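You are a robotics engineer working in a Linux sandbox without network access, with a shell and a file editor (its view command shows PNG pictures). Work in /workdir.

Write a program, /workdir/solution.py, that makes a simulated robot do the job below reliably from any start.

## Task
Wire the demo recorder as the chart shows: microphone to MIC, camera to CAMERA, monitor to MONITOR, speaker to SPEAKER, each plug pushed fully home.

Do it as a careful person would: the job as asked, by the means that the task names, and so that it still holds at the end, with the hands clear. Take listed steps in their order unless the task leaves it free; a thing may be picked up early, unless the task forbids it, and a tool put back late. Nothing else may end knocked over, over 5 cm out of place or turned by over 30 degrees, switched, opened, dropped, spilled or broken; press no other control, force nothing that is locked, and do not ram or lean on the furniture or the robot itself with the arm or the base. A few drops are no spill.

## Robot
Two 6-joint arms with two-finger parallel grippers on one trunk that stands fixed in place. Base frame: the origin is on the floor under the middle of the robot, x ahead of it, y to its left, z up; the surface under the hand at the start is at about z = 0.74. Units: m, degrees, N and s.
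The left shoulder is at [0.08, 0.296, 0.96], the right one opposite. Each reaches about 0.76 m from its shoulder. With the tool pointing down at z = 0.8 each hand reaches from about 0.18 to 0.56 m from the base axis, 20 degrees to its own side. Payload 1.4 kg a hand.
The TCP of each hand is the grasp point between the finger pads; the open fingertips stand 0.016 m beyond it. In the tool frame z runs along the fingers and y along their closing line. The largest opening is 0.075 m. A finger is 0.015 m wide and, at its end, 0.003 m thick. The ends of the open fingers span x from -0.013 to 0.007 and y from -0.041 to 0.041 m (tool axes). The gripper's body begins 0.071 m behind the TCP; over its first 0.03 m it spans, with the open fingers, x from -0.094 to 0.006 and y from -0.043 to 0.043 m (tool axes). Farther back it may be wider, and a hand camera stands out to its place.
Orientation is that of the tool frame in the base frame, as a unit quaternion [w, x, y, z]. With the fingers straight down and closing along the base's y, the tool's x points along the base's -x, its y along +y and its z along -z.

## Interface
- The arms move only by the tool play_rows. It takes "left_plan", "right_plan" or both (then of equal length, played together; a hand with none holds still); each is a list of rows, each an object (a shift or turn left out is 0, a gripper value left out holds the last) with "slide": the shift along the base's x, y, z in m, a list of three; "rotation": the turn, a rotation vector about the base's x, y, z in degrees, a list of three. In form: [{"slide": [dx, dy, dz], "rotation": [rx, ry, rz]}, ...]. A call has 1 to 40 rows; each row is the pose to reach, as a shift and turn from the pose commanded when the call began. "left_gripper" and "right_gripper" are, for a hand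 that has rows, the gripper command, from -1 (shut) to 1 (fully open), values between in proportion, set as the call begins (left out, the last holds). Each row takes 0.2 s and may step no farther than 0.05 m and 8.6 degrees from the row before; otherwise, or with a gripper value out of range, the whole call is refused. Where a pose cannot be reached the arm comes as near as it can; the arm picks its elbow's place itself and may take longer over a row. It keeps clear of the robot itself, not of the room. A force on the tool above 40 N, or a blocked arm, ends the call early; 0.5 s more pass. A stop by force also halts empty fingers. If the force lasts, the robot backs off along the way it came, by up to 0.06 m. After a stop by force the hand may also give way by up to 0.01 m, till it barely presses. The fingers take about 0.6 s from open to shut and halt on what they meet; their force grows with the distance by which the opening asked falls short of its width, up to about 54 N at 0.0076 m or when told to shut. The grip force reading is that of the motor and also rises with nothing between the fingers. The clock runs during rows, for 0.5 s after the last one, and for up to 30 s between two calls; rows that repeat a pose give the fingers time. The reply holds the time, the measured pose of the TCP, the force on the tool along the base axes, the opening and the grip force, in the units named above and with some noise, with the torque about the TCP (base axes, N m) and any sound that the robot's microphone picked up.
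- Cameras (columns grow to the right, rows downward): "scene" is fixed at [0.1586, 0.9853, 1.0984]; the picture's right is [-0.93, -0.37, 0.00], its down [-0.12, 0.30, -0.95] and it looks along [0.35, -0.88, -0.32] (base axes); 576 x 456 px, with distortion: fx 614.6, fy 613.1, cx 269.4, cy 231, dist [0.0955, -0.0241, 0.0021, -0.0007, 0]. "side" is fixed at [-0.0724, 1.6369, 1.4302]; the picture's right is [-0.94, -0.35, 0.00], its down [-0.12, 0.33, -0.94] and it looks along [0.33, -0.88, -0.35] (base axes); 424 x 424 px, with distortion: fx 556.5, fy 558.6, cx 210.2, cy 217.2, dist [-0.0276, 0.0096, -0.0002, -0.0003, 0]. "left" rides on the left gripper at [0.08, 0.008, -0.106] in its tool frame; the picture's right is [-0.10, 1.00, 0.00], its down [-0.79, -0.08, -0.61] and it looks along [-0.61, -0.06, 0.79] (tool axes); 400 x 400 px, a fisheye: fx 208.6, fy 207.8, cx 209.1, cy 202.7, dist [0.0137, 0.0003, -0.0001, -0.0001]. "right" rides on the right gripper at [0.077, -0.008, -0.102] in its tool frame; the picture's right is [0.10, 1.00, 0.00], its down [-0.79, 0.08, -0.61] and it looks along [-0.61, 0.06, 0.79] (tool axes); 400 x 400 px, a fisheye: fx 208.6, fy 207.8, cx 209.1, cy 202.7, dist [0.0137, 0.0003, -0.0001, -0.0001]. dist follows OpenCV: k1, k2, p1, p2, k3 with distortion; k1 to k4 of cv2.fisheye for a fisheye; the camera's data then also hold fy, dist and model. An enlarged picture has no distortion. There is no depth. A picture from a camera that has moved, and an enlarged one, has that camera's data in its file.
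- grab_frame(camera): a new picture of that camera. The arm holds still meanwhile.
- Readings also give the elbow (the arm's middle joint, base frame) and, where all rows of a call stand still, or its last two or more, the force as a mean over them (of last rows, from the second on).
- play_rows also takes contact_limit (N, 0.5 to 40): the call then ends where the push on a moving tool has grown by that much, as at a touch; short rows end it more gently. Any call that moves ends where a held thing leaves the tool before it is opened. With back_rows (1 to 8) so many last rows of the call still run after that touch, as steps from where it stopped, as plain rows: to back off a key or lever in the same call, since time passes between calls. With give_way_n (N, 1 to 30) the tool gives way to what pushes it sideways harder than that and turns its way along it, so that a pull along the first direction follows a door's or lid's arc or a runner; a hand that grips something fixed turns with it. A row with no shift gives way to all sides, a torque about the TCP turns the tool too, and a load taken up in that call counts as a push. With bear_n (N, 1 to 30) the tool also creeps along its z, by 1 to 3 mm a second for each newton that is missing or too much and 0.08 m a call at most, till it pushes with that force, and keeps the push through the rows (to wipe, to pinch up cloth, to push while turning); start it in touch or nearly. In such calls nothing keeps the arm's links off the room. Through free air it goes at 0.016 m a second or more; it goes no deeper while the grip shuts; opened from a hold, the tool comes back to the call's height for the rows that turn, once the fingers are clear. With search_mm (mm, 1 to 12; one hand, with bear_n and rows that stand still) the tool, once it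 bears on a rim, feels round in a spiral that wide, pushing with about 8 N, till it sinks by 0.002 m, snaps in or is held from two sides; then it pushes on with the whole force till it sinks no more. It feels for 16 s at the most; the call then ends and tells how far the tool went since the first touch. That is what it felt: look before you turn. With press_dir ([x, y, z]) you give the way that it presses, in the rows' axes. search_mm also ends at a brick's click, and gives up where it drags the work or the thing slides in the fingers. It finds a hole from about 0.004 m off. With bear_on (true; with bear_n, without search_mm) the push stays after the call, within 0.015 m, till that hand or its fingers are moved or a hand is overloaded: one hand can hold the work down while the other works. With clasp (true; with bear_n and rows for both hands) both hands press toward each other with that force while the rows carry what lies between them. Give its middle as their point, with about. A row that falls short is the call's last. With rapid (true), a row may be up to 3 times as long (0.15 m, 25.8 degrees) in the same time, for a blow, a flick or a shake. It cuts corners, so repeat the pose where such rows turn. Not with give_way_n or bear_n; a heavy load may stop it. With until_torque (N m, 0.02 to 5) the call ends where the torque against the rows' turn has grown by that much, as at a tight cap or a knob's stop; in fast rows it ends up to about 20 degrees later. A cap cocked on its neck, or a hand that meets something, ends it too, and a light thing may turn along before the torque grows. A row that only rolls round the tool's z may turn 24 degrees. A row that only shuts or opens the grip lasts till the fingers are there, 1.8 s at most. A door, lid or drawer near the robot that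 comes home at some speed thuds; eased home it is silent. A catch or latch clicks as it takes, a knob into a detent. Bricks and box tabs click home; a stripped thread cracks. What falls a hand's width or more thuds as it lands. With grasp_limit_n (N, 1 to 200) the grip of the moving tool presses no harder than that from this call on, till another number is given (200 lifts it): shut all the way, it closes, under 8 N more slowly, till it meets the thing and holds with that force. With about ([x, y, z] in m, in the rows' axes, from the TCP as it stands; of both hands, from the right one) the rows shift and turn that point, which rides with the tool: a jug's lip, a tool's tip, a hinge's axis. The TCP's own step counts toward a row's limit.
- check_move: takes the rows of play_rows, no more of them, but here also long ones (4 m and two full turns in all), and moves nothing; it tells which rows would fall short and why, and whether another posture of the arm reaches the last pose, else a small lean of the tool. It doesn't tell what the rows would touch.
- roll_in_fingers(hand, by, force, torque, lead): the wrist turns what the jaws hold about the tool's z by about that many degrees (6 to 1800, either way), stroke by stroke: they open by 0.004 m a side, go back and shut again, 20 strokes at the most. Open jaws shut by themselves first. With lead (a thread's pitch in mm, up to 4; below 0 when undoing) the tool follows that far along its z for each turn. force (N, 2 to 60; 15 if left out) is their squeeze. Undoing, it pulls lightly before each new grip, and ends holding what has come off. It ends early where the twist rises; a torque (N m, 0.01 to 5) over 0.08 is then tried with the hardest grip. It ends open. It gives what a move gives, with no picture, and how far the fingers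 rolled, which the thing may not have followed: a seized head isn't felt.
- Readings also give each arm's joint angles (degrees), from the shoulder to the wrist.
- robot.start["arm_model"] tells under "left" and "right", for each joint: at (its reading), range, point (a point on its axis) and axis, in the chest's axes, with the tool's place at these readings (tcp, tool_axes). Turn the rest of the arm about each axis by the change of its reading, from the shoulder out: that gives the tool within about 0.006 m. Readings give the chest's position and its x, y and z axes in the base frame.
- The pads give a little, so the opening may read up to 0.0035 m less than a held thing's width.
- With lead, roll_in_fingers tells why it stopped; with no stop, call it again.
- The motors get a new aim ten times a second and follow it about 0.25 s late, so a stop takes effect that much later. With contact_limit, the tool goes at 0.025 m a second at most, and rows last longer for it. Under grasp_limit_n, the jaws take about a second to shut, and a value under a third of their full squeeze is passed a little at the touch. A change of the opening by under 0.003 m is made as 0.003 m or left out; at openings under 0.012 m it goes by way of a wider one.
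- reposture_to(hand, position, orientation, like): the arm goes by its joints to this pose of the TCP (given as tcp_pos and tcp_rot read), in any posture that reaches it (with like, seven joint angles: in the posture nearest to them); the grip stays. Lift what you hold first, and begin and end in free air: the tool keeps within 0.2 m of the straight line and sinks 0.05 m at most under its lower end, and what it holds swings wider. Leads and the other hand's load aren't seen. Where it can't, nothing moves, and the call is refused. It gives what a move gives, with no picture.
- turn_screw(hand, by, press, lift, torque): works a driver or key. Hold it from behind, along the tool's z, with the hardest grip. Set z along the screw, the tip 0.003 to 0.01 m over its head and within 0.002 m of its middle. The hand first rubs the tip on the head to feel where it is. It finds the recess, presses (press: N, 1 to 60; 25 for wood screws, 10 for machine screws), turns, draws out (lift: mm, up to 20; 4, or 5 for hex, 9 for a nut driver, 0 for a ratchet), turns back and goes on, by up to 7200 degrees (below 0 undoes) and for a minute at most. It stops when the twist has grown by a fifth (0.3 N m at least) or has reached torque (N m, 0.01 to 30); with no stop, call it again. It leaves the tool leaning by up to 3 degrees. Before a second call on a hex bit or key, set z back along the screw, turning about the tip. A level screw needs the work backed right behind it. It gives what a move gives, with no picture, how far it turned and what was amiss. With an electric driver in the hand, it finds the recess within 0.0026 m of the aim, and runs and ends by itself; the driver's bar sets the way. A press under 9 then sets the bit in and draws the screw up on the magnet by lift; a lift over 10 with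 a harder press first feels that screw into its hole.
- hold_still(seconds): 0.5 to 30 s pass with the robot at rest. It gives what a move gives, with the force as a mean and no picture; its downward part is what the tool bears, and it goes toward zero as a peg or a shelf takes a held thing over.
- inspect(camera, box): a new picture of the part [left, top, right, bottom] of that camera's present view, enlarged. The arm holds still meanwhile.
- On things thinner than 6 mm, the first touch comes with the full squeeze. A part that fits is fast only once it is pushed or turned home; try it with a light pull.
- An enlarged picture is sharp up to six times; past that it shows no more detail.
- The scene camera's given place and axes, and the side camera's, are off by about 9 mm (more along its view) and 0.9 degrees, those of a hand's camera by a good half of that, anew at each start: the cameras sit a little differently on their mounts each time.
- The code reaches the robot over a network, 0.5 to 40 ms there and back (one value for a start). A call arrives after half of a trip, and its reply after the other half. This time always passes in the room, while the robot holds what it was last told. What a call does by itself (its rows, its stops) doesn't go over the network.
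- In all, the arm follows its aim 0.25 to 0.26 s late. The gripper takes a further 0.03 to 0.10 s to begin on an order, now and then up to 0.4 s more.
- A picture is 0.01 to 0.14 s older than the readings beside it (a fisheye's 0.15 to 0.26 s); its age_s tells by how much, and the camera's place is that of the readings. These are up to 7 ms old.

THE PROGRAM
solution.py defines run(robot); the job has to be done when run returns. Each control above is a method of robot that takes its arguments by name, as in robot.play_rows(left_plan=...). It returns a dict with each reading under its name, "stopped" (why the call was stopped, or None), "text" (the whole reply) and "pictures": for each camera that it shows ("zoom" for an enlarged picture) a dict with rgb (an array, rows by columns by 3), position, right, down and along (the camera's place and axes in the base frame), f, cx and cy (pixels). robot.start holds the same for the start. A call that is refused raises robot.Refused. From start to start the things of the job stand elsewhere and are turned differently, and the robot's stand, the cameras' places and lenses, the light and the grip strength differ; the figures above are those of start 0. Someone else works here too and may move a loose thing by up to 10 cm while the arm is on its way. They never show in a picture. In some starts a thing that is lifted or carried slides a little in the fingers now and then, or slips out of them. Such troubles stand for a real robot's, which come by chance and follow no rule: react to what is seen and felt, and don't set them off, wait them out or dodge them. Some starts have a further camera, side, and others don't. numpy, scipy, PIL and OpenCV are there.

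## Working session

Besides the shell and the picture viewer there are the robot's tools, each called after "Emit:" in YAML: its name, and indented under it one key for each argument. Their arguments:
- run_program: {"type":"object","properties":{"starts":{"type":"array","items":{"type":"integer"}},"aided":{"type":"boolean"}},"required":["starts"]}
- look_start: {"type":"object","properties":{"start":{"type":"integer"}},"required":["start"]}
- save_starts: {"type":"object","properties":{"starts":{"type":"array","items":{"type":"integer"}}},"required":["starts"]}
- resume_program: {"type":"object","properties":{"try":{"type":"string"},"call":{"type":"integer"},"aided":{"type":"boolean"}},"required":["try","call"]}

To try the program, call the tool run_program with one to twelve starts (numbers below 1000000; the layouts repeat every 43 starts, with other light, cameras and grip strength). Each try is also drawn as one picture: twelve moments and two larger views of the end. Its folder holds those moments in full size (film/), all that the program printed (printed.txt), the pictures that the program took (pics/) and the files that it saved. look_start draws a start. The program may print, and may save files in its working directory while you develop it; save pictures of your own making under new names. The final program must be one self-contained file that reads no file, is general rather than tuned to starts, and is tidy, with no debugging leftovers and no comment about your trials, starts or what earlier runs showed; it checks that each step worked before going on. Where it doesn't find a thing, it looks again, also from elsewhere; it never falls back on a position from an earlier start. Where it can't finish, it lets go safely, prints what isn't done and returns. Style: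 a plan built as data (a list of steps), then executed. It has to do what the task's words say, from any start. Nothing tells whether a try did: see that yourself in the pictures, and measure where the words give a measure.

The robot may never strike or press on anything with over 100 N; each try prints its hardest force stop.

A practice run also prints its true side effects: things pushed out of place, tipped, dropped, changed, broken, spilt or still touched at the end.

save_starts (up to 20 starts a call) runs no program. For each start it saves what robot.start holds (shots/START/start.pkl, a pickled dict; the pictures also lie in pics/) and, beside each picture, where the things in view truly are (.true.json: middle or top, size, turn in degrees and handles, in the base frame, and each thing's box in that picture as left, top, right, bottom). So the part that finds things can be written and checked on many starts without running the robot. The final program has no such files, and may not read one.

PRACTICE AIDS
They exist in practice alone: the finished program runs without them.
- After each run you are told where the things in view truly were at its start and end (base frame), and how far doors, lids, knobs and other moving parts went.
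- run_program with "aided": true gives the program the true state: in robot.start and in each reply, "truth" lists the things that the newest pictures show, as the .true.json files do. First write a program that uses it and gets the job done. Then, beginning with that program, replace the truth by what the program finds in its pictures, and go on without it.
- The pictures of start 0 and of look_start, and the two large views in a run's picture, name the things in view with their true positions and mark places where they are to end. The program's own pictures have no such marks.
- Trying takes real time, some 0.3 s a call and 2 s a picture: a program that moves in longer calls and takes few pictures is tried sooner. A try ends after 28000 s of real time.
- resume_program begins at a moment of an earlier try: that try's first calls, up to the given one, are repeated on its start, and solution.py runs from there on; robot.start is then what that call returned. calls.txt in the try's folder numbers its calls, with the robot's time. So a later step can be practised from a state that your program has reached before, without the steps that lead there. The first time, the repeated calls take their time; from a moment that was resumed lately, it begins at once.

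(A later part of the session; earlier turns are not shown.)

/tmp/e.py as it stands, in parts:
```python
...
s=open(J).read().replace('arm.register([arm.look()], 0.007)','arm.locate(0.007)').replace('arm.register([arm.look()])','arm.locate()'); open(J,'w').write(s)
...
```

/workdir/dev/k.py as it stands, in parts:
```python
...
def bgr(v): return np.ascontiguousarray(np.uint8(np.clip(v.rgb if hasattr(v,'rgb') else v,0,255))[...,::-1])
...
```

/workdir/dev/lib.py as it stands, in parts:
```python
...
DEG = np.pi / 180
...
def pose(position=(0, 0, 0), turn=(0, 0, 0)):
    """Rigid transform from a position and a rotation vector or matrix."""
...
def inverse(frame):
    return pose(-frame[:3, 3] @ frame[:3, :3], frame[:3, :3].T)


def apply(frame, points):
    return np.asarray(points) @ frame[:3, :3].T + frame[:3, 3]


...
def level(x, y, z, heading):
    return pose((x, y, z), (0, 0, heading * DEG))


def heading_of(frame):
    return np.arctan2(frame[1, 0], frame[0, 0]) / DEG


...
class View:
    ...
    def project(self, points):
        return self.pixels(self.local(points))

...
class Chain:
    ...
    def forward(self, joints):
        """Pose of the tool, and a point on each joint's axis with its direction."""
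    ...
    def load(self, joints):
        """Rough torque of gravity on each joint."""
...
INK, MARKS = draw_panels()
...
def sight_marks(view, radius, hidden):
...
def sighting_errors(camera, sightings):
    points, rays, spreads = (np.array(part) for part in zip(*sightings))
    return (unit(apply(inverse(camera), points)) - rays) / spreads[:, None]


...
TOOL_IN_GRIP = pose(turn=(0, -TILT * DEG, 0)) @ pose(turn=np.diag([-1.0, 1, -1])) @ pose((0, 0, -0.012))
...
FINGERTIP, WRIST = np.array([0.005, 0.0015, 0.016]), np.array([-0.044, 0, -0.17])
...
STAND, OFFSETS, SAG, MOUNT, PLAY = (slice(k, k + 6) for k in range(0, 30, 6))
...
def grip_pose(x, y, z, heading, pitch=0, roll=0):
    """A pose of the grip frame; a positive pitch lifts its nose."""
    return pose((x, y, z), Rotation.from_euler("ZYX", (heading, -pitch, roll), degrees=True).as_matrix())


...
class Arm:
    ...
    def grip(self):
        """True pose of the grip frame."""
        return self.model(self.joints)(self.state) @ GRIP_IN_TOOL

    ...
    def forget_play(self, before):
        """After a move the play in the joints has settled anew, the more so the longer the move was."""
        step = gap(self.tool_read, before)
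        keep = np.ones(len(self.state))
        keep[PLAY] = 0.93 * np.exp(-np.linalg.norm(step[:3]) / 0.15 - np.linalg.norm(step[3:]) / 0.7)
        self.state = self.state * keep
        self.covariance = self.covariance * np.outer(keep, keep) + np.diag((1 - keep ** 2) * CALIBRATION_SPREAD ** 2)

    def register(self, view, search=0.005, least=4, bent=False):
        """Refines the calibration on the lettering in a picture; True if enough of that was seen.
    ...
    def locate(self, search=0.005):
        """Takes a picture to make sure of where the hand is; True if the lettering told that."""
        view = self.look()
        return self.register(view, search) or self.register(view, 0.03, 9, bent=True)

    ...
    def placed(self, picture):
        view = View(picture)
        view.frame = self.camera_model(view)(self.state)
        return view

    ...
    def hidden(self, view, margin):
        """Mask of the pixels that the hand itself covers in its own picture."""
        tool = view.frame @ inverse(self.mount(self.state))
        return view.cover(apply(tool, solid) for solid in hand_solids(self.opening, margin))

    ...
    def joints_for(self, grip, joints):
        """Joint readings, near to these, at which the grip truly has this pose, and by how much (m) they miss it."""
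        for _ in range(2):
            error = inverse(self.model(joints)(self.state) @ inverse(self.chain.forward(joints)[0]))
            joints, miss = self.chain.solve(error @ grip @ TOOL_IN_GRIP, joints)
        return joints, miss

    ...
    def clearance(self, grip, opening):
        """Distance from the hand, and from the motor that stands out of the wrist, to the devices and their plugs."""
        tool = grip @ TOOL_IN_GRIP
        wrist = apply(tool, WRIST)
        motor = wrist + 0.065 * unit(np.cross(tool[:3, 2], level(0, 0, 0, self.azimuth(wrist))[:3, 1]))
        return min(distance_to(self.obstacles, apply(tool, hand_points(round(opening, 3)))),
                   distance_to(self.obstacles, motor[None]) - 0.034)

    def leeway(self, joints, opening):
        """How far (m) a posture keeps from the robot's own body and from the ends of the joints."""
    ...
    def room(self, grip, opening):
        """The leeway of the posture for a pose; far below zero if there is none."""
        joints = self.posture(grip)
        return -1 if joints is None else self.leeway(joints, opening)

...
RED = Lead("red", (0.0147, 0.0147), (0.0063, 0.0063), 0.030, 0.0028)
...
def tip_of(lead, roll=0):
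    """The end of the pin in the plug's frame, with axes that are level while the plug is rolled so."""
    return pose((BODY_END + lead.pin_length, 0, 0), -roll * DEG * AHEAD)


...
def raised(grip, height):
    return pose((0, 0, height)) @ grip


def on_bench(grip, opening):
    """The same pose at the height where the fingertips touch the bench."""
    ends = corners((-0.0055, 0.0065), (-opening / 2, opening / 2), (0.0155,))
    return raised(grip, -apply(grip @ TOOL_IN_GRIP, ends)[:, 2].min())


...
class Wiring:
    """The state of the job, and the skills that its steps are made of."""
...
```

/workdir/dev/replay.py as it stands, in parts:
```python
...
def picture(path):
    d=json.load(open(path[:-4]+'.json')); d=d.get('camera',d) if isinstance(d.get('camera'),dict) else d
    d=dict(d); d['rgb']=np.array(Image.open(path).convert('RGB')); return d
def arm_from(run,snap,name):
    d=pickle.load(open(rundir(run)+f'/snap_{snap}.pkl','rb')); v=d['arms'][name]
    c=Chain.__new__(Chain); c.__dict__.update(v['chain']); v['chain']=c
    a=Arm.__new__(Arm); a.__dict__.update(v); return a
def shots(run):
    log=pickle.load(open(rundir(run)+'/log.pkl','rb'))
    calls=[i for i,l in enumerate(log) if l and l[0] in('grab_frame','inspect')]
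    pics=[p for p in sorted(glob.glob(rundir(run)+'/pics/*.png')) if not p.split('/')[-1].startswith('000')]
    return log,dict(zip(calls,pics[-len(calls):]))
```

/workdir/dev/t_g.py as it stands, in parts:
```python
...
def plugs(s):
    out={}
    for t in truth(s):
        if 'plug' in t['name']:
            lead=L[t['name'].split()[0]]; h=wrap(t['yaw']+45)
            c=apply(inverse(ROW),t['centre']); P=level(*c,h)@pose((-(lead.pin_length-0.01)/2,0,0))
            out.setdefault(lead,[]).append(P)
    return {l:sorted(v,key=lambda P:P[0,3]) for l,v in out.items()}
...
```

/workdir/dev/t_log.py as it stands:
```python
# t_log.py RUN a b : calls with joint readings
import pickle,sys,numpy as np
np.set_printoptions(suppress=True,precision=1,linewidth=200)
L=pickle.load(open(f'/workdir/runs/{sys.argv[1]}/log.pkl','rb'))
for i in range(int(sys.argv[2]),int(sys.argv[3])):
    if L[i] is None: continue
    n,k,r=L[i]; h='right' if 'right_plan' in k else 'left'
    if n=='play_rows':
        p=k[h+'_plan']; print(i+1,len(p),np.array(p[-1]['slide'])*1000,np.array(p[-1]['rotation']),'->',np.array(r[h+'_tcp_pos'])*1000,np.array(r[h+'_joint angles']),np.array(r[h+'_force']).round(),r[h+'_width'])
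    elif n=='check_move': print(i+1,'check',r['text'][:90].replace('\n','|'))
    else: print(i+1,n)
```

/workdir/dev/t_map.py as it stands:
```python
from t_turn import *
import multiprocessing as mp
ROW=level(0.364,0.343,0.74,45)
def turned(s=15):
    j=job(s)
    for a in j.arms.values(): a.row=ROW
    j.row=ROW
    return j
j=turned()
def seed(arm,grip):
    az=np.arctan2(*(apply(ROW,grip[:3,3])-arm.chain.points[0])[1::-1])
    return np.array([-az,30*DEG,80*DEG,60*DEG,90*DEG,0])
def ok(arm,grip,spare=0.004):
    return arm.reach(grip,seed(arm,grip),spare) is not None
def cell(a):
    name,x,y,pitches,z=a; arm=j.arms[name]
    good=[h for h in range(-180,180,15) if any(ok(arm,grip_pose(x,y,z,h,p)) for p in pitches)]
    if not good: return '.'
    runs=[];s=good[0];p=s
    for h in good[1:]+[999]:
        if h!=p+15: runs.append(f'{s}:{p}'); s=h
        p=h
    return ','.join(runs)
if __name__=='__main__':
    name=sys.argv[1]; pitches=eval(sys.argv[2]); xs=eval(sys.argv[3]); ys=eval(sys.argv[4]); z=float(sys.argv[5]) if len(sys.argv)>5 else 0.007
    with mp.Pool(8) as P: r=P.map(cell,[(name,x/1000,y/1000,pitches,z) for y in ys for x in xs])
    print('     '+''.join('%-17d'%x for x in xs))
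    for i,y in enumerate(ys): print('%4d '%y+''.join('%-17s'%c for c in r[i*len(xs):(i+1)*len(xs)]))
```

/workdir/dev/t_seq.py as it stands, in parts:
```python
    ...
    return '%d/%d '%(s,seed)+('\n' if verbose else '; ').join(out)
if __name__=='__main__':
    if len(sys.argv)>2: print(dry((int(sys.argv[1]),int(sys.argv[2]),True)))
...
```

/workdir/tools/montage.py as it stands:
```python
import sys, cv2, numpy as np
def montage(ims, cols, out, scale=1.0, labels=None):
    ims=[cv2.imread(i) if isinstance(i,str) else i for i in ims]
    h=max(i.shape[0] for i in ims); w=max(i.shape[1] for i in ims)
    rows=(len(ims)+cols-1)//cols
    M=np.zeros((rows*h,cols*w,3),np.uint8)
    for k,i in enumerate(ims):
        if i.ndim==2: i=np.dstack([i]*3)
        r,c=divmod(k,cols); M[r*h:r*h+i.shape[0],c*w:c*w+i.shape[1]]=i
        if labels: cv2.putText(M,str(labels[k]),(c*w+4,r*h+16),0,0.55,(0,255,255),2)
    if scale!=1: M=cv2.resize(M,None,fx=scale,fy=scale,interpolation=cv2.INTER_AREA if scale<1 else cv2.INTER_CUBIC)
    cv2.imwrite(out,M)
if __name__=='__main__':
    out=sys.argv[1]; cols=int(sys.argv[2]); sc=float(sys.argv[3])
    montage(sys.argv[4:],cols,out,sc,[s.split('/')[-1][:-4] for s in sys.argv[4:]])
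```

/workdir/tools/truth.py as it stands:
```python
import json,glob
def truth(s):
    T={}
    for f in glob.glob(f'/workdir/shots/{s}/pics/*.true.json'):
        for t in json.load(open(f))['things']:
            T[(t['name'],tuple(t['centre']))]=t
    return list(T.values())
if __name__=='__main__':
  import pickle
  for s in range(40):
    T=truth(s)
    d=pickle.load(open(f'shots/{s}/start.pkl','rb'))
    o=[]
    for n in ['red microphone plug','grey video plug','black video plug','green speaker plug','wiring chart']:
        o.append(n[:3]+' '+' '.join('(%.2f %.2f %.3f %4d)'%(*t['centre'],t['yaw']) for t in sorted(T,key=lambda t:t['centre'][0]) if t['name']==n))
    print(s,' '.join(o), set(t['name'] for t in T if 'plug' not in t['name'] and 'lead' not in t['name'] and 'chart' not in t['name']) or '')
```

```bash
cd /workdir && cat dev/replay.py | head -40; ls runs/043_start39/pics | sed -n 30,50p; python3 - <<'E'
import pickle
d=pickle.load(open('/workdir/shots/39/start.pkl','rb'))
print(d['arm_model']['left']['range'])
E
cat src/b_panels.py
```

```text
# offline: rebuild an Arm from a snapshot and the pictures of a run
from k import *
import glob, json
from PIL import Image
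def rundir(run): return glob.glob(f'/workdir/runs/{run}*')[0]
def picture(path):
    d=json.load(open(path[:-4]+'.json')); d=d.get('camera',d) if isinstance(d.get('camera'),dict) else d
    d=dict(d); d['rgb']=np.array(Image.open(path).convert('RGB')); return d
def arm_from(run,snap,name):
    d=pickle.load(open(rundir(run)+f'/snap_{snap}.pkl','rb')); v=d['arms'][name]
    c=Chain.__new__(Chain); c.__dict__.update(v['chain']); v['chain']=c
    a=Arm.__new__(Arm); a.__dict__.update(v); return a
def shots(run):
    log=pickle.load(open(rundir(run)+'/log.pkl','rb'))
    calls=[i for i,l in enumerate(log) if l and l[0] in('grab_frame','inspect')]
    pics=[p for p in sorted(glob.glob(rundir(run)+'/pics/*.png')) if not p.split('/')[-1].startswith('000')]
    return log,dict(zip(calls,pics[-len(calls):]))
030_left.png
032_left.json
032_left.png
033_zoom.json
033_zoom.png
043_left.json
043_left.png
044_zoom.json
044_zoom.png
074_scene.json
074_scene.png
078_left.json
078_left.png
079_zoom.json
079_zoom.png
081_left.json
081_left.png
082_zoom.json
082_zoom.png
089_left.json
089_left.png
[[-148.0, 173.0], [-88.0, 118.0], [0.0, 0.0], [2.0, 175.0], [-88.0, 88.0], [2.0, 178.0], [-118.0, 118.0]]


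# ---------------------------------------------------------------- the devices and their panels

# Letter metrics in thousandths of an em: advance, left and right edge of the ink.
GLYPHS = dict(A=(722, 25, 699), C=(722, 41, 692), D=(722, 67, 680), E=(667, 67, 628), H=(722, 67, 655),
              I=(278, 67, 211), K=(722, 67, 714), M=(833, 67, 766), N=(722, 67, 655), O=(778, 41, 736),
              P=(667, 67, 633), R=(722, 67, 703), S=(667, 29, 627), T=(611, 11, 599), U=(722, 60, 661))
# Lettering, in mm: text, y and z of its middle, em size.
UPPER, LOWER = 57.85, 13.65
WORDS = (("OUT", 255.3, UPPER, 11.8), ("MICROPHONE", 255.1, LOWER, 8.7), ("OUT", 166.3, UPPER, 11.8),
         ("CAMERA", 166.3, LOWER, 12.3), ("MIC", 84.3, UPPER, 11.7), ("CAMERA", 28.4, UPPER, 10.65),
         ("MONITOR", -27.6, UPPER, 9.93), ("SPEAKER", -83.5, UPPER, 9.66), ("RECORDER", 0.45, LOWER, 10.48),
         ("IN", -165.4, UPPER, 12), ("MONITOR", -165.5, LOWER, 12.24), ("IN", -259.4, UPPER, 12),
         ("SPEAKER", -259.3, LOWER, 12.27))
# Sockets, in mm: y of the middle, width and height (equal for a round one).
SOCKETS = {"microphone": (255, 7.4, 7.4), "camera": (166, 15.2, 5.6), "MIC": (84, 7.4, 7.4),
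           "CAMERA": (28, 15.2, 5.6), "MONITOR": (-28, 15.2, 5.6), "SPEAKER": (-84, 4.5, 4.5),
           "monitor": (-166, 15.2, 5.6), "speaker": (-260, 4.5, 4.5)}
INK_STEP, INK_LEFT, INK_TOP = 0.0002, 0.32, 0.07

Sighting = namedtuple("Sighting", "point ray spread")


def draw_panels():
    """The ink on the panels as one picture, and the landmarks in it (y, z, width, height)."""
    font, marks = ImageFont.load_default(200), []
    ink = np.zeros((700, 6400), np.float32)
    for text, y, z, em in WORDS:
        y = begin = y + sum(GLYPHS[letter][0] for letter in text) * em / 2000
        top, bottom = round(700 - 10 * z - 3.45 * em), round(700 - 10 * z + 3.45 * em)
        for letter in text:
            glyph = Image.new("L", (300, 300))
            ImageDraw.Draw(glyph).text((30, 10), letter, 255, font, stroke_width=6)
            advance, first, last = np.array(GLYPHS[letter]) * em / 1000
            left, right = round(3200 - 10 * (y - first)), round(3200 - 10 * (y - last))
            ink[top:bottom, left:right] = cv2.resize(np.float32(glyph.crop(glyph.getbbox())) / 255,
                                                     (right - left, bottom - top), interpolation=cv2.INTER_AREA)
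            y -= advance
        cuts = np.linspace(begin + 1.2, y - 1.2, max(1, round((begin - y) / 22)) + 1)
        marks += [((a + b) / 2, z, a - b, 0.69 * em + 3.4) for a, b in zip(cuts, cuts[1:])]
    up, across = np.ogrid[69.95:0:-0.1, 319.95:-320:-0.1]
    up = up - SOCKET_HEIGHT * 1000
    for y, width, height in SOCKETS.values():
        ink[np.hypot(across - y, up) < width / 2 if width == height
            else (abs(across - y) < width / 2) & (abs(up) < height / 2)] = 1
        marks.append((y, SOCKET_HEIGHT * 1000, width + 8, height + 8))
    return cv2.resize(ink, None, fx=0.5, fy=0.5, interpolation=cv2.INTER_AREA), np.array(marks) / 1000


INK, MARKS = draw_panels()


@functools.lru_cache(None)
def mark_picture(index, step, blur_y, blur_z):
    y, z, width, height = MARKS[index]
    column, row = (INK_LEFT - y) / INK_STEP - 0.5, (INK_TOP - z) / INK_STEP - 0.5
    first = int(column) - 150
    soft = cv2.GaussianBlur(INK[:, first:first + 300], (0, 0), sigmaX=blur_y, sigmaY=blur_z)
    wide, high = int(width / 2 / step), int(height / 2 / step)
    rows, columns = np.mgrid[-high:high + 1, -wide:wide + 1] * step / INK_STEP
    return -cv2.remap(soft, np.float32(columns + column - first), np.float32(rows + row), cv2.INTER_LINEAR)


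def match_marks(view, radius, hidden):
    """For each landmark in view: its place, the pixel's size there, and a map of how well it fits nearby."""
    grey = view.rgb.mean(2)
    for index, (y, z, _, _) in enumerate(MARKS):
        point = np.array([0, y, z])
        if view.frame[0, 3] > -0.02 or not view.sees(point, 6):
            continue
        pixels = view.project(point + [[0, 0, 0], [0, 0.001, 0], [0, 0, 0.001]])
        grain = 0.001 / np.linalg.norm(pixels[1:] - pixels[0], axis=1)
        if grain.max() > 0.0035 or hidden[int(pixels[0, 1]), int(pixels[0, 0])]:
            continue
        step = INK_STEP if grain.min() < 0.0004 and radius < 0.005 else 0.0005
        wanted = mark_picture(index, step, *np.maximum(1, np.round(0.8 * grain / INK_STEP)))
        high, wide = np.array(wanted.shape) // 2 + int(radius / step)
        down, right = np.mgrid[-high:high + 1, -wide:wide + 1] * step
        seen = view.sample(point - np.dstack([0 * down, right, down]), grey)
        yield point, grain.min(), step, cv2.matchTemplate(seen, wanted, cv2.TM_CCOEFF_NORMED)


def best_shift(scores, step):
    """Height and place (as a shift on the panel) of a score map's peak; no height if it lies on the rim."""
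    row, column = np.unravel_index(scores.argmax(), scores.shape)
    middle = len(scores) // 2
    if max(abs(row - middle), abs(column - middle)) == middle:
        return 0, np.zeros(3)
    fine = [(a - c) / (2 * (a - 2 * b + c) - 1e-9)
            for a, b, c in (scores[row, column - 1:column + 2], scores[row - 1:row + 2, column])]
    return scores[row, column], -step * np.array([0, column - middle + fine[0], row - middle + fine[1]])


def sight_marks(view, radius, hidden):
    found = []
    for point, grain, step, scores in match_marks(view, radius, hidden):
        score, shift = best_shift(scores, step)
        if score > 0.74:
            local = view.local(point + shift)
            found.append(Sighting(point, unit(local), np.hypot(0.00012, 0.17 * grain) / np.linalg.norm(local)))
    return found


def common_shift(view, radius, hidden):
    """The shift on the panel that most landmarks agree on, with the strength of that agreement."""
    votes = np.zeros((2 * int(radius / 0.0005) + 1,) * 2, np.float32)
    for point, _, step, scores in match_marks(view, radius, hidden):
        aside = abs(point[1] - view.frame[1, 3])
        slack = 2 * int((0.001 + 0.05 * aside) / step) + 1
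        votes += cv2.dilate(np.clip(scores - 0.45, 0, 1) ** 2, np.ones((slack, slack))) / (1 + (aside / 0.15) ** 2)
    return best_shift(cv2.GaussianBlur(votes, (0, 0), 1.5), 0.0005)


def sighting_errors(camera, sightings):
    points, rays, spreads = (np.array(part) for part in zip(*sightings))
    return (unit(apply(inverse(camera), points)) - rays) / spreads[:, None]


def guess_rows(views):
    """Likely poses of the row frame in the base frame, best first, from the recorder's blue top and red key."""
    step, half = 0.005, 36
    x, y = np.mgrid[-0.15:0.85:step, -0.8:0.8:step]
    plane = np.dstack([x, y, np.full_like(x, BENCH_HEIGHT + 0.069)])
    layers = []
    for view in views:
        red, green, blue = np.log(cv2.GaussianBlur(view.rgb, (0, 0), 0.8) + 12).transpose(2, 0, 1)
        shown = view.sees(plane)
        layers.append([shown * view.sample(plane, np.float32(np.clip(tint, 0, 1)))
                       for tint in ((blue - red - 0.15) / 0.25, (red - np.maximum(green, blue) - 0.45) / 0.3)])
    offsets = np.dstack(np.mgrid[-half:half + 1, -half:half + 1] * step)
    guesses = []
    for heading in range(-75, 76, 3):
        ahead, aside = (offsets @ level(0, 0, 0, heading)[:2, :2] - (0.055, 0)).transpose(2, 0, 1)
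        top = (abs(ahead) < 0.055) & (abs(aside) < 0.115)
        rim = (abs(ahead) < 0.085) & (abs(aside) < 0.15) & ~top
        key = np.uint8((abs(ahead) < 0.015) & (abs(aside + 0.06) < 0.015))
        shape = np.float32(top / top.sum() - rim / rim.sum())
        score = sum(cv2.dilate(np.float32(np.maximum(0, cv2.filter2D(np.float32(blue), -1, shape))
                                          * (1 + cv2.dilate(np.float32(red), key).clip(0))), np.ones((3, 3)))
                    for blue, red in layers)
        score = cv2.GaussianBlur(score, (0, 0), 1.5)
        facing = x * np.cos(heading * DEG) + y * np.sin(heading * DEG)
        score *= (facing > 0.3) & (np.hypot(x, y) < 0.62)
        best = np.unravel_index(score.argmax(), score.shape)
        guesses.append((score[best], x[best], y[best], heading))
    rows = []
    for score, *place, heading in sorted(guesses, reverse=True):
        row = level(*place, BENCH_HEIGHT, heading)
        if score > 0.15 and all(np.linalg.norm(gap(row, other) * [1, 1, 1, 0, 0, 0.2]) > 0.04 for other in rows):
            rows.append(row)
    return rows[:4]
```

```bash
cd /workdir/dev && cat > t_rep.py <<'E'
# t_rep.py RUN SNAP a b : replay locate() on the pictures of calls a..b
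from replay import *
import lib
run,snap,a,b=sys.argv[1],sys.argv[2],int(sys.argv[3]),int(sys.argv[4])
arm=arm_from(run,snap,'left'); log,pics=shots(run); ims=[]
def S(T): return '(%.1f %.1f %.1f | %.1f %.1f %.1f)' % (*T[:3, 3] * 1000, *Rotation.from_matrix(T[:3, :3]).as_euler('ZYX', degrees=True))
for i in range(a,b):
    n,k,r=log[i]
    if n=='play_rows':
        before=arm.tool_read; arm.readings.update(r); arm.forget_play(before)
    if n=='grab_frame' and k['camera']=='left':
        p=picture(pics[i]); v=arm.placed(p); g=arm.grip
        f=sight_marks(v,0.007,arm.hidden(v,0.0)); ok=arm.register(v,0.007)
        print(i+1,pics[i][-12:],S(g),ok,S(arm.grip),[('%.0f/%.0f'%(s.point[1]*1e3,s.point[2]*1e3),'%.1f'%np.linalg.norm(e)) for s,e in zip(f,sighting_errors(v.frame,f))] if f else None)
        im=bgr(v).copy()
        for y,z,_,_ in MARKS: cv2.circle(im,tuple(np.int32(v.project(np.array([0,y,z]))+.5)),2,(0,255,0),-1)
        ims.append(im[::-1,::-1])
montage(ims,3,'/workdir/out/m1.png',1.0,None)
E
OMP_NUM_THREADS=1 python3 t_rep.py 043_start39 microphone 206 254
```

```text
208 234_left.png (-104.0 -67.9 33.0 | -9.0 22.4 0.4) True (-103.3 -67.4 33.0 | -8.8 22.4 0.3) [('84/58', '0.8'), ('21/14', '2.2'), ('-239/14', '0.7'), ('-259/14', '0.1'), ('-280/14', '0.3'), ('84/40', '0.8'), ('28/40', '0.9'), ('-84/40', '0.6')]
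234 261_left.png (-57.0 268.8 44.1 | -6.3 19.8 -15.7) True (-57.2 269.5 43.4 | -6.2 20.0 -15.6) [('166/58', '0.2'), ('180/14', '0.6'), ('152/14', '0.4'), ('166/40', '0.6')]
237 264_left.png (-47.9 268.0 44.7 | -6.0 20.1 -15.8) True (-47.8 268.2 44.5 | -6.1 20.1 -15.8) [('166/58', '0.2'), ('180/14', '0.3'), ('152/14', '0.5'), ('166/40', '0.7')]
239 266_left.png (-45.9 263.4 45.3 | -6.2 21.5 -17.0) True (-47.2 263.8 44.4 | -6.2 21.7 -16.9) [('166/58', '0.3'), ('180/14', '2.1'), ('152/14', '0.8'), ('166/40', '0.5')]
247 275_left.png (-58.2 268.9 33.3 | -6.2 20.0 -15.5) True (-57.8 268.8 33.8 | -6.2 19.9 -15.6) [('166/58', '0.3'), ('180/14', '0.2'), ('152/14', '0.3'), ('166/40', '0.5')]
251 279_left.png (-48.4 269.4 35.4 | -5.9 20.1 -15.8) True (-48.3 269.5 35.2 | -5.9 20.1 -15.8) [('166/58', '0.3'), ('180/14', '0.3'), ('152/14', '0.3'), ('166/40', '0.6')]
253 281_left.png (-46.2 264.3 35.0 | -6.1 21.2 -17.0) True (-47.2 264.7 34.0 | -6.1 21.4 -16.9) [('166/58', '0.3'), ('180/14', '1.4'), ('152/14', '0.7'), ('166/40', '0.8')]
```

View /workdir/out/m1.png

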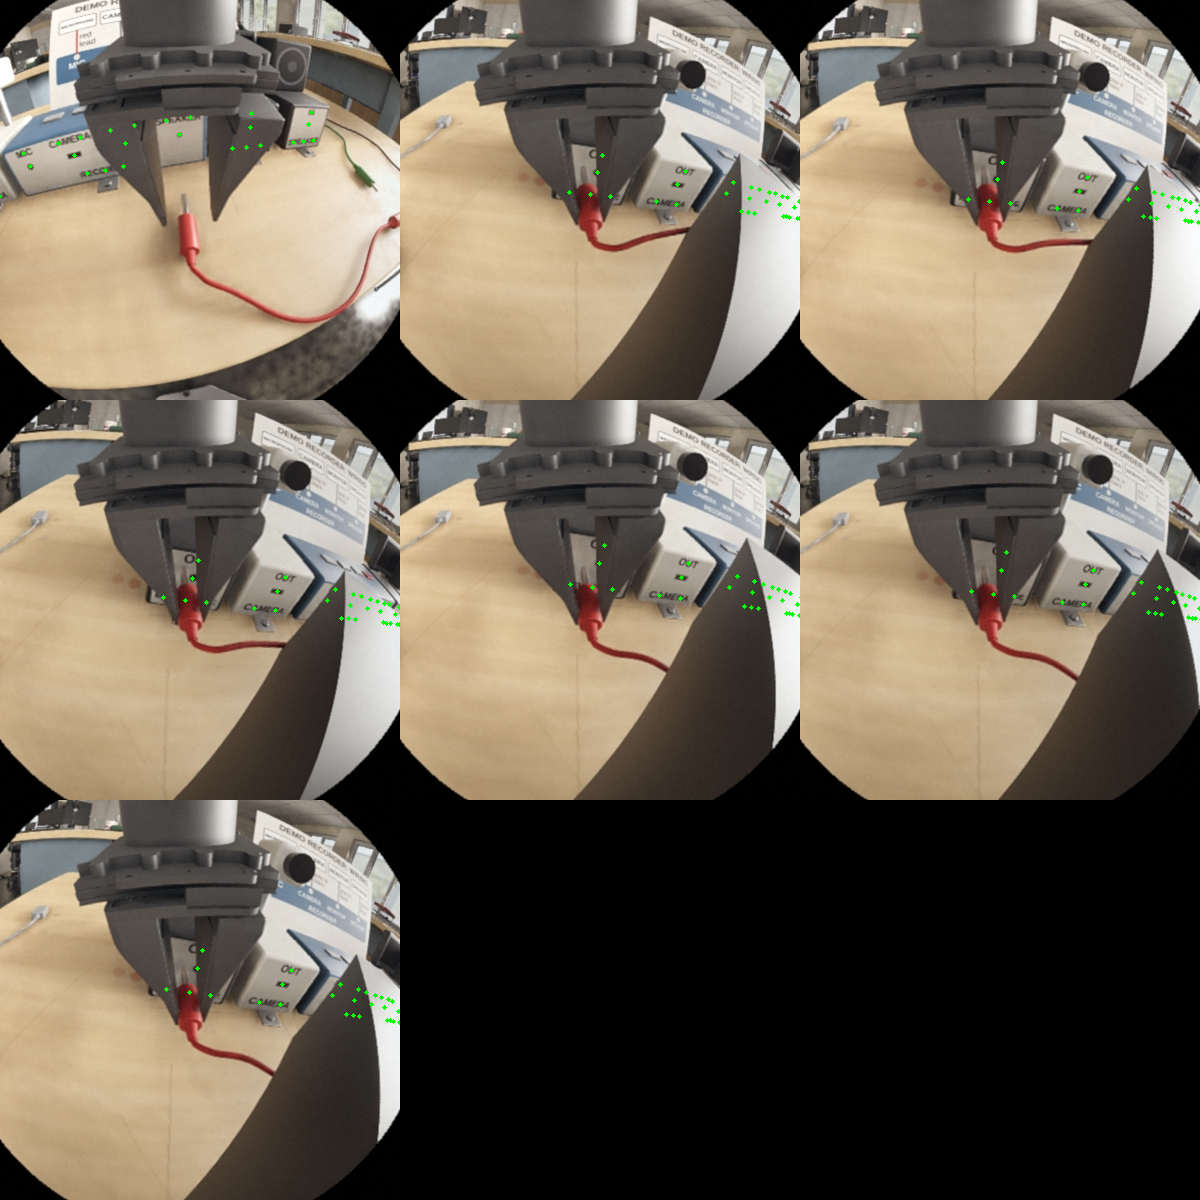

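```bash
cd /workdir/dev && cat >> t_rep.py <<'E'
if len(sys.argv)>5:
    held=grip_pose(0.0016,0.0002,0.0044,0,23); tip=held@tip_of(RED,-18)
    g=pose((-0.006,0.255,0.040))@inverse(tip); q=arm.joints_for(g,arm.joints)[0]
    print(S(g),(q/DEG).round(1),(arm.joints/DEG).round(1),'clear',arm.clearance(arm.grip,0.0135),arm.clearance(g,0.0135),'lee',arm.leeway(q,0.0135))
    tool=arm.grip@TOOL_IN_GRIP; print('wrist',apply(tool,WRIST)); 
    T,P,A=arm.chain.forward(arm.joints); to=tool@inverse(T); print(apply(to,P).round(3)); print((A@to[:3,:3].T).round(2))
E
OMP_NUM_THREADS=1 python3 t_rep.py 043_start39 microphone 206 251 x | tail -15; cat ../runs/043_start39/calls.txt | sed -n 228,240p | cut -c1-200; cat ../tools/film.py; python3 - <<'E'
import pickle
L=pickle.load(open('/workdir/runs/043_start39/log.pkl','rb'))
print(L[232][2]['text'])
E
```

```text
251 279_left.png (-48.4 269.4 35.4 | -5.9 20.1 -15.8) True (-48.3 269.5 35.2 | -5.9 20.1 -15.8) [('166/58', '0.3'), ('180/14', '0.3'), ('152/14', '0.3'), ('166/40', '0.6')]
(-55.2 253.8 36.8 | -7.5 21.8 -19.4) [-77.7  12.1 139.8  28.1  73.3 -30.6] [-78.9  11.6 139.8  25.3  74.8 -31.6] clear 0.01281244812159816 0.013272126077364565 lee 0.0204531459148152
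wrist [-0.04  0.32  0.22]
[[-0.25  0.18  0.18]
 [-0.23  0.19  0.22]
 [-0.19  0.24  0.48]
 [-0.04  0.32  0.29]
 [-0.01  0.34  0.21]
 [-0.03  0.31  0.18]]
[[ 0.   -0.06 -1.  ]
 [-0.54  0.84 -0.06]
 [-0.54  0.84 -0.06]
 [-0.54  0.84 -0.06]
 [ 0.84  0.54  0.03]
 [-0.19  0.25  0.95]]
228 223.8 s check_move
229 223.9 s check_move
230 228.0 s play_rows
231 228.0 s check_move
232 228.0 s check_move
233 229.9 s play_rows
234 230.0 s grab_frame
235 230.0 s check_move
236 231.9 s play_rows
237 232.0 s grab_frame
238 234.3 s play_rows
239 234.3 s grab_frame
240 235.6 s play_rows
# film.py RUN idx... : selected film moments, large
import sys,glob,cv2; sys.path.insert(0,'/workdir/tools')
from montage import montage
f=sorted(glob.glob(f'/workdir/runs/{sys.argv[1]}/film/*.png')); print([x.split('/')[-1] for x in f])
sel=[f[int(i)] for i in sys.argv[2:]]
montage([cv2.imread(x) for x in sel],3,'/workdir/out/m1.png',0.75,[x.split('/')[-1] for x in sel])
clock: 229.9
left_tcp_pos: [0.1165, 0.5044, 0.798]
left_tcp_rot: [0.124, -0.391, 0.911, -0.052]
left_force: [-0.7, -1.7, -0.1]
left_mean force: [-1.56, -2.84, 0.12]
left_moment: [0.07, 0.07, -0.01]
left_width: 0.0135
left_finger_force: 59.8
left_joint angles: [-80.1, 8.7, 0.0, 140.8, 27.7, 74.8, -33.2]
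left_elbow: [0.0699, 0.3589, 1.2209]
right_tcp_pos: [0.2855, -0.4543, 0.9624]
right_tcp_rot: [0.009, 0.173, 0.985, 0.001]
right_force: [0.0, 0.8, 0.1]
right_mean force: [0.09, 0.03, -0.06]
right_moment: [0.0, 0.04, 0.0]
right_width: 0.075
right_finger_force: 0.0
right_joint angles: [-32.7, 8.9, 0.0, 98.8, 71.4, 89.5, -12.6]
right_elbow: [0.1111, -0.3331, 1.221]
left joints allow a turn about the tool's z of: [80.0, -150.0]
chest position: [0.0001, -0.0001, 0.96]
chest axes: [[1.0, 0.0, 0.0], [0.0, 1.0, 0.0], [0.0, 0.0, 1.0]]
```

```bash
cd /workdir/dev && python3 - <<'E'
from k import *
import glob
np.set_printoptions(suppress=True,precision=1,linewidth=200)
for r in ('043_start39','043_start10','036_start44','036_start89'):
    o=[]
    for f in glob.glob(f'/workdir/runs/{r}/snap_*.pkl'):
        d=pickle.load(open(f,'rb')); o.append((d['calls'],f.split('snap_')[1][:-4],d['arms']['left']['sag']/DEG,d['arms']['right']['sag']/DEG))
    for x in sorted(o,key=lambda x:x[0]): print(r,*x)
E
python3 t_log.py 043_start39 186 200;  python3 - <<'E'
import pickle
L=pickle.load(open('/workdir/runs/043_start39/log.pkl','rb'))
print(L[191][1], L[191][2]['text'][:400])
E
```

```text
043_start39 22 fetch_red [ 0.  -0.1 -0.  -0.1  0.2 -0.1] [ 0.  -0.1 -0.1 -0.   0.2 -0.1]
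043_start39 22 cal_left [ 0.  -0.1 -0.  -0.1  0.2 -0.1] [ 0.  -0.1 -0.1 -0.   0.2 -0.1]
043_start39 66 microphone [-0.  -0.1 -0.2 -0.2  0.1 -0.1] [ 0.  -0.1 -0.1 -0.   0.2 -0.1]
043_start39 344 MIC [ 0.6 -0.8 -1.3  2.5 -2.9  1.7] [ 0.  -0.1 -0.1 -0.   0.2 -0.1]
043_start39 495 fetch_grey [-0.  -0.4  0.1  1.2 -0.5 -0.3] [ 0.  -0.1 -0.1 -0.   0.2 -0.1]
043_start39 538 camera [ 0.4 -0.   0.   0.3 -0.6 -0.3] [ 0.  -0.1 -0.1 -0.   0.2 -0.1]
043_start10 24 fetch_red [ 0.   0.1 -0.3  0.1  0.2  0.1] [-0.1 -0.  -0.3  0.1 -0.8 -0.1]
043_start10 24 cal_left [ 0.   0.1 -0.3  0.1  0.2  0.1] [-0.1 -0.  -0.3  0.1 -0.8 -0.1]
043_start10 114 microphone [-0.  -0.1 -0.3 -0.  -0.1  0.1] [-0.1 -0.  -0.3  0.1 -0.8 -0.1]
036_start44 0 MIC [0. 0. 0. 0. 0. 0.] [0. 0. 0. 0. 0. 0.]
036_start44 19 cal_left [ 0.2  0.  -0.3  0.1 -0.1  0.1] [-0.2 -0.2 -0.  -0.  -0.1 -0.2]
036_start44 93 microphone [ 0.   0.  -0.5  0.4  0.2 -0.1] [-0.2 -0.2 -0.  -0.  -0.1 -0.2]
036_start44 147 CAMERA [ 0.1 -0.  -0.1  0.8 -0.1 -0.1] [-0.2 -0.2 -0.  -0.  -0.1 -0.2]
036_start44 203 camera [ 0.4  0.2  0.   0.3 -0.1  0.6] [-0.2 -0.2 -0.  -0.  -0.1 -0.2]
036_start44 245 MONITOR [ 0.2  0.2 -0.   0.5 -0.1  0.1] [-0.2 -0.2 -0.  -0.  -0.1 -0.2]
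036_start44 264 cal_right [-0.1 -0.   0.6  0.   0.   0.2] [-0.1 -0.   0.3 -1.   0.1 -0.7]
036_start44 395 monitor [-0.1 -0.   0.6  0.   0.   0.2] [-0.1 -0.4  0.3 -0.6 -0.1 -0.4]
036_start44 437 SPEAKER [-0.1 -0.   0.6  0.   0.   0.2] [-0.1 -0.1 -0.1 -0.3 -0.2 -0.4]
036_start44 540 speaker [-0.1 -0.   0.6  0.   0.   0.2] [ 0.5  0.1 -0.4  0.5 -0.8  0.1]
036_start89 0 MIC [0. 0. 0. 0. 0. 0.] [0. 0. 0. 0. 0. 0.]
036_start89 19 cal_left [ 0.2 -0.1 -0.3  0.1  0.   0.2] [-0.1 -0.3 -0.1  0.1 -0.1  0.3]
036_start89 117 microphone [ 0.1 -0.1 -0.2  0.   0.2  0.1] [-0.1 -0.3 -0.1  0.1 -0.1  0.3]
036_start89 169 CAMERA [ 0.  -0.1 -0.4  0.4  0.2 -0. ] [-0.1 -0.3 -0.1  0.1 -0.1  0.3]
036_start89 232 camera [-0.1 -0.2 -0.1  0.1  0.3 -0.1] [-0.1 -0.3 -0.1  0.1 -0.1  0.3]
036_start89 281 MONITOR [ 0.4  0.3  0.   0.4 -0.6  0.1] [-0.1 -0.3 -0.1  0.1 -0.1  0.3]
036_start89 300 cal_right [-0.  -0.2  0.8  0.2 -0.7  0.1] [-0.  -0.4 -0.1 -0.5 -0.1  0.1]
036_start89 372 monitor [-0.  -0.2  0.8  0.2 -0.7  0.1] [ 0.  -0.4 -0.  -0.2 -0.  -0.2]
036_start89 429 SPEAKER [-0.  -0.2  0.8  0.2 -0.7  0.1] [-0.1 -0.3 -0.1 -0.3 -0.1 -0.1]
036_start89 494 speaker [-0.  -0.2  0.8  0.2 -0.7  0.1] [-0.  -0.1 -0.5  0.2 -0.  -0.3]
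187 check every row is in reach
188 check every row is in reach
189 31 [-225.5  281.2   35.1] [-4.5 11.6 10.4] -> [161.9 443.2 854.2] [-57.3  -6.7   0.  140.5  43.5  84.8  -8.4] [ 8. -3. 20.] 0.0137
190 inspect
191 grab_frame
192 4 [ 30.5 -10.   18.7] [-2.9 -7.5  2.7] -> [163.8 441.8 855.3] [-57.1  -6.7   0.  140.2  43.9  84.4  -8.2] [ 1. -2. 10.] 0.0137
193 check left hand would fall short: row 8, 9 (row 8: the arm would meet the robot's body; short by
194 check every row is in reach
195 check every row is in reach
196 check every row is in reach
197 check every row is in reach
198 check every row is in reach
199 23 [ 207.2 -257.2   -4.9] [ 1.9  4.8 -2.3] -> [360.  195.7 845. ] [ 14.   22.5   0.  109.   49.8  93.   59.2] [-3.  2. -0.] 0.0137
200 4 [0. 0. 0.] [0. 0. 0.] -> [360.2 195.6 845. ] [ 14.   22.5   0.  109.   49.8  93.   59.2] [-2.  1. -1.] 0.075
{'left_plan': [{'slide': [0.015446481825959368, -0.004596686027983077, 0.008737954605726905], 'rotation': [-1.3247241942740369, -3.7805906614851783, 1.353549074452955]}, {'slide': [0.03052925613745927, -0.010045913376618143, 0.018699896920900794], 'rotation': [-2.8597658350339086, -7.4787280194862165, 2.6540897813259288]}, {'slide': [0.03052925613745927, -0.010045913376618143, 0.018699896920900794], 'rotation': [-2.8597658350339086, -7.4787280194862165, 2.6540897813259288]}, {'slide': [0.03052925613745927, -0.010045913376618143, 0.018699896920900794], 'rotation': [-2.8597658350339086, -7.4787280194862165, 2.6540897813259288]}]} clock: 198.2
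left_tcp_pos: [0.1638, 0.4418, 0.8553]
left_tcp_rot: [0.046, -0.412, 0.91, -0.029]
left_force: [0.7, -2.2, 9.6]
left_moment: [-0.1, 0.17, 0.07]
left_width: 0.0137
left_finger_force: 59.8
left_joint angles: [-57.1, -6.7, 0.0, 140.2, 43.9, 84.4, -8.2]
left_elbow: [0.0539, 0.291, 1.222]
left hand out of reach, approached as far as the arm can: row 2 (row 2: the arm would meet the robot's
```

```bash
cd /workdir/dev && cat > t_slab.py <<'E'
# overlay the stand's top (by calibration: green; by truth row: red) on hand pictures
from replay import *
import lib
TRUE=inverse(level(0.364,0.343,0.74,45))
def base_to_row(arm):
    sh=pose(arm.chain.points[0]); return inverse(arm.row)@sh@pose(*arm.state[STAND].reshape(2,3))@inverse(sh)
def edges(X=0.155,Y=0.43,Z=0.857):
    t=np.linspace(0,0.25,60)[:,None]; c=np.array([X,Y,Z])
    return np.vstack([c-t*(1,0,0),c-t*(0,1,0),c-t*(0,0,0.45)])
if __name__=='__main__':
  ims=[];lab=[]
  for run,snap,calls in (('043_start39','microphone',(191,234,279,284)),('043_start10','microphone',(166,217,233,261)),('043_start15','microphone',(105,142,204,236))):
    arm=arm_from(run,snap,'left'); log,pics=shots(run); M=base_to_row(arm)
    print(run,'apex by calibration',apply(M,(0.155,0.43,0.857)).round(4),'truth',apply(TRUE,(0.155,0.43,0.857)).round(4),'heading',heading_of(M),(arm.state[OFFSETS]/DEG).round(1), (arm.state[STAND][3:]/DEG).round(1))
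    for c in calls:
        i=min((k for k in pics if log[k][0]=='grab_frame' and log[k][1]['camera']=='left'),key=lambda k:abs(k+1-c))
        last=max(k for k in range(i) if log[k] and log[k][0]=='play_rows'); arm.readings.update(log[last][2])
        v=arm.placed(picture(pics[i])); saved=arm.state,arm.covariance; ok=arm.register(v,0.012,bent=True); 
        print('  ',i+1,ok,'lens',(v.frame[:3,3]*1000).round(),'in base',(apply(inverse(TRUE),v.frame[:3,3])*1000).round(),'read',(v.read[:3,3]*1000).round(),arm.readings['left_force']); arm.state,arm.covariance=saved
        im=bgr(v).copy()
        for T,col in ((M,(0,255,0)),(TRUE,(0,0,255))):
            for p in v.project(apply(T,edges())): cv2.circle(im,tuple(np.int32(p+.5)),1,col,-1)
        ims.append(im[::-1,::-1]); lab.append(f'{run[9:]} {i+1} {ok}')
  montage(ims,4,'/workdir/out/m1.png',0.85,lab)
E
OMP_NUM_THREADS=1 python3 t_slab.py
```

```text
043_start39 apex by calibration [-0.08  0.2   0.12] truth [-0.09  0.21  0.12] heading -44.228241269177126 [-0.  -0.1  0.5  1.8 -2.4 -1.9] [ 0.1 -1.1  0.8]
   191 True lens [-154.  217.  213.] in base [102. 387. 953.] read [ 93. 389. 954.] [7.9, -3.4, 19.5]
   234 True lens [-154.  304.  137.] in base [ 41. 449. 877.] read [ 30. 452. 884.] [-0.7, -1.7, -0.1]
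   277 True lens [-172.  269.  184.] in base [ 52. 412. 924.] read [ 42. 413. 929.] [2.4, 0.8, 0.0]
   282 True lens [-172.  269.  184.] in base [ 52. 411. 924.] read [ 43. 413. 929.] [-0.8, -1.7, -1.2]
043_start10 apex by calibration [-0.08  0.2   0.12] truth [-0.09  0.21  0.12] heading -45.160949616887585 [ 0.   0.5 -0.1  2.6 -0.2  1.7] [-0.  -1.2 -0.2]
   166 True lens [-168.  238.  156.] in base [ 77. 392. 896.] read [ 74. 406. 898.] [-0.2, -0.4, 2.1]
   217 True lens [-172.  235.  212.] in base [ 76. 388. 952.] read [ 73. 400. 951.] [1.2, 0.2, 10.4]
   233 True lens [-145.  144.  235.] in base [159. 342. 975.] read [153. 356. 973.] [1.8, 0.5, -0.5]
   261 True lens [-167.  235.  202.] in base [ 80. 391. 942.] read [ 78. 405. 946.] [2.4, 1.9, 1.2]
043_start15 apex by calibration [-0.09  0.22  0.12] truth [-0.09  0.21  0.12] heading -44.81350464559503 [-0.  -0.4  0.2 -2.3 -1.  -0.3] [ 0.2 -0.8  3.2]
   105 True lens [-169.  242.  165.] in base [ 74. 395. 905.] read [ 93. 398. 900.] [0.2, 0.7, 2.5]
   142 True lens [-165.  239.  162.] in base [ 78. 395. 902.] read [ 97. 398. 897.] [1.7, 0.3, 2.9]
   204 True lens [-156.  227.  228.] in base [ 93. 393. 968.] read [111. 395. 964.] [7.2, -5.6, -4.8]
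   236 True lens [-165.  239.  163.] in base [ 78. 395. 903.] read [ 97. 398. 899.] [1.2, -0.6, 3.2]
```

View /workdir/out/m1.png

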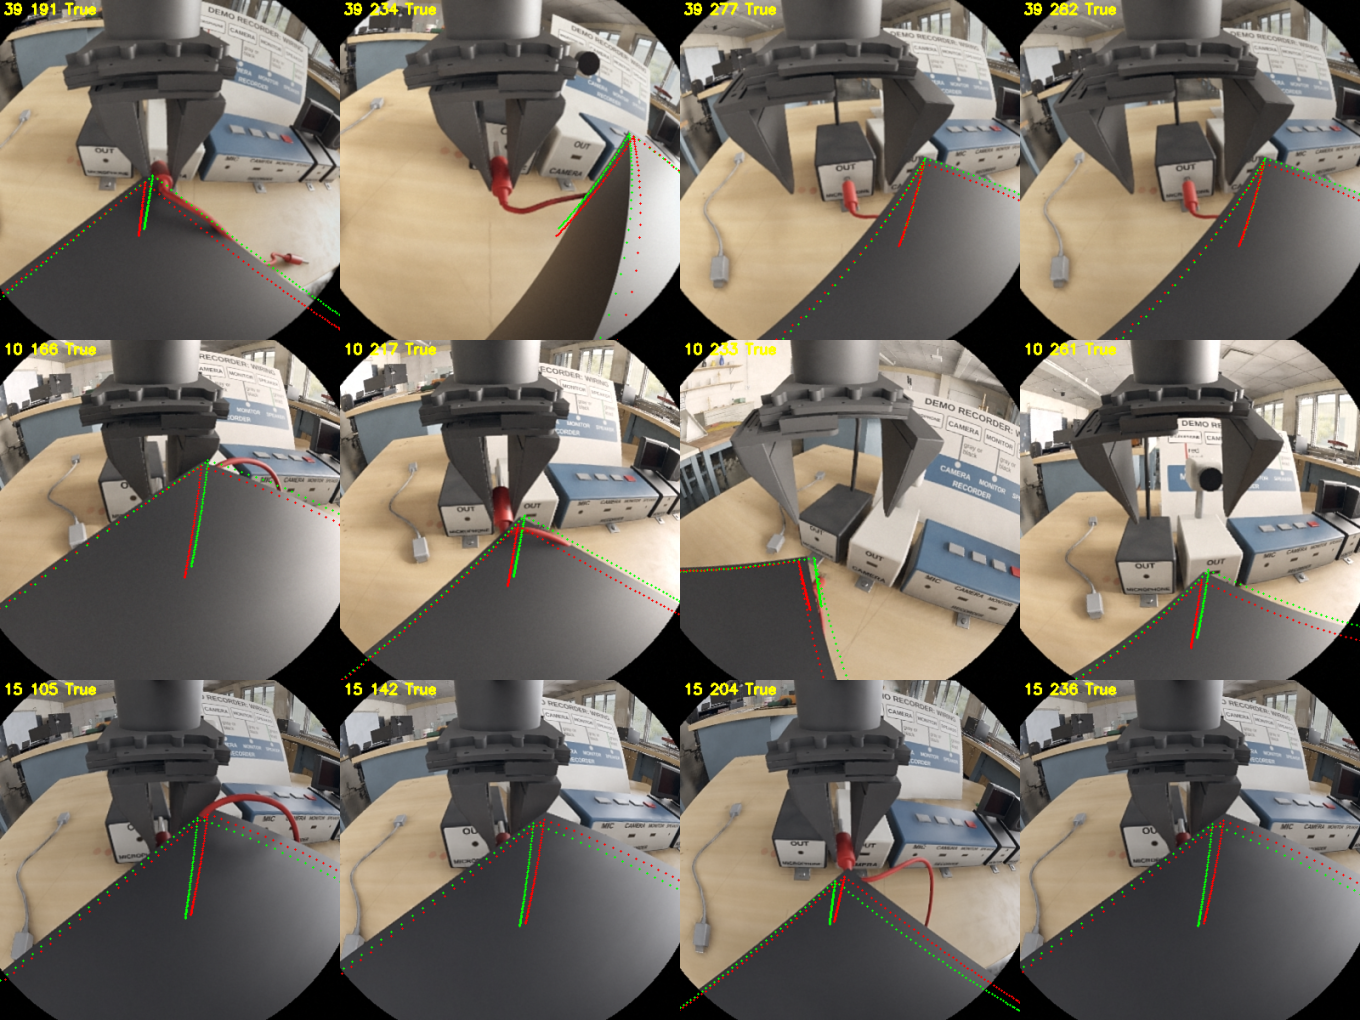

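```bash
cd /workdir
cd dev && cat > t_opt.py <<'E'
from replay import *
import itertools,lib
from t_g import plugs
J=Wiring.__new__(Wiring)
for s in (10,15,39):
  for run in (f'043_start{s}',):
    arm=arm_from(run,'fetch_red','left'); P=plugs(s)[RED][0]; found=[]
    for along in (0.008,0,-0.008):
      for pitch in (-55,-45,-38,-32,-24,-12,0,10):
        for roll in (0,12,-12,20,-20,30,-30):
          for k in (0,7,-7,14,-14,21,-21,27,-27,32,-32,38,-38):
            g=on_bench(grip_pose(*apply(P,(along,0,0))[:2],0,heading_of(P)+180+k,pitch,roll),0.031)
            if arm.clearance(g,0.031)>0.004 and arm.room(g,0.031)>0.008 and all(arm.room(raised(g,h),0.031)>0.008 for h in (0.04,0.07)):
                found.append((abs(k)+abs(roll),along,pitch,roll,k,round(1000*arm.room(g,0.031)))); break
    print(s,sorted(found)[:10],flush=True)
E
OMP_NUM_THREADS=1 python3 t_opt.py
```

```text
10 [(34, -0.008, -24, -20, -14, 9), (34, 0.008, -38, -20, 14, 10), (37, -0.008, -38, -30, 7, 9), (37, 0, -55, -30, 7, 41), (37, 0, -45, -30, 7, 21), (37, 0.008, -55, -30, 7, 37), (37, 0.008, -45, -30, 7, 18), (38, -0.008, -12, 0, -38, 11), (38, 0, -45, 0, 38, 20), (38, 0.008, -55, 0, 38, 31)]
15 [(7, 0, -32, 0, -7, 9), (7, 0.008, -38, 0, -7, 18), (12, 0.008, -38, 12, 0, 8), (12, 0.008, -32, -12, 0, 9), (14, 0.008, -45, 0, 14, 27), (14, 0.008, -32, 0, -14, 9), (19, -0.008, -55, -12, 7, 47), (19, -0.008, -45, -12, 7, 37), (19, -0.008, -38, -12, 7, 21), (19, -0.008, -32, -12, 7, 9)]
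39 [(41, -0.008, 0, -20, -21, 8), (41, 0, -12, -20, -21, 9), (44, -0.008, -12, -12, -32, 9), (47, -0.008, 10, -20, -27, 10), (50, -0.008, 0, -12, -38, 12), (50, -0.008, 10, -12, -38, 11), (51, -0.008, 0, -30, -21, 19), (51, -0.008, 10, -30, -21, 15), (51, 0, 0, -30, -21, 14), (51, 0, 10, -30, -21, 9)]
```

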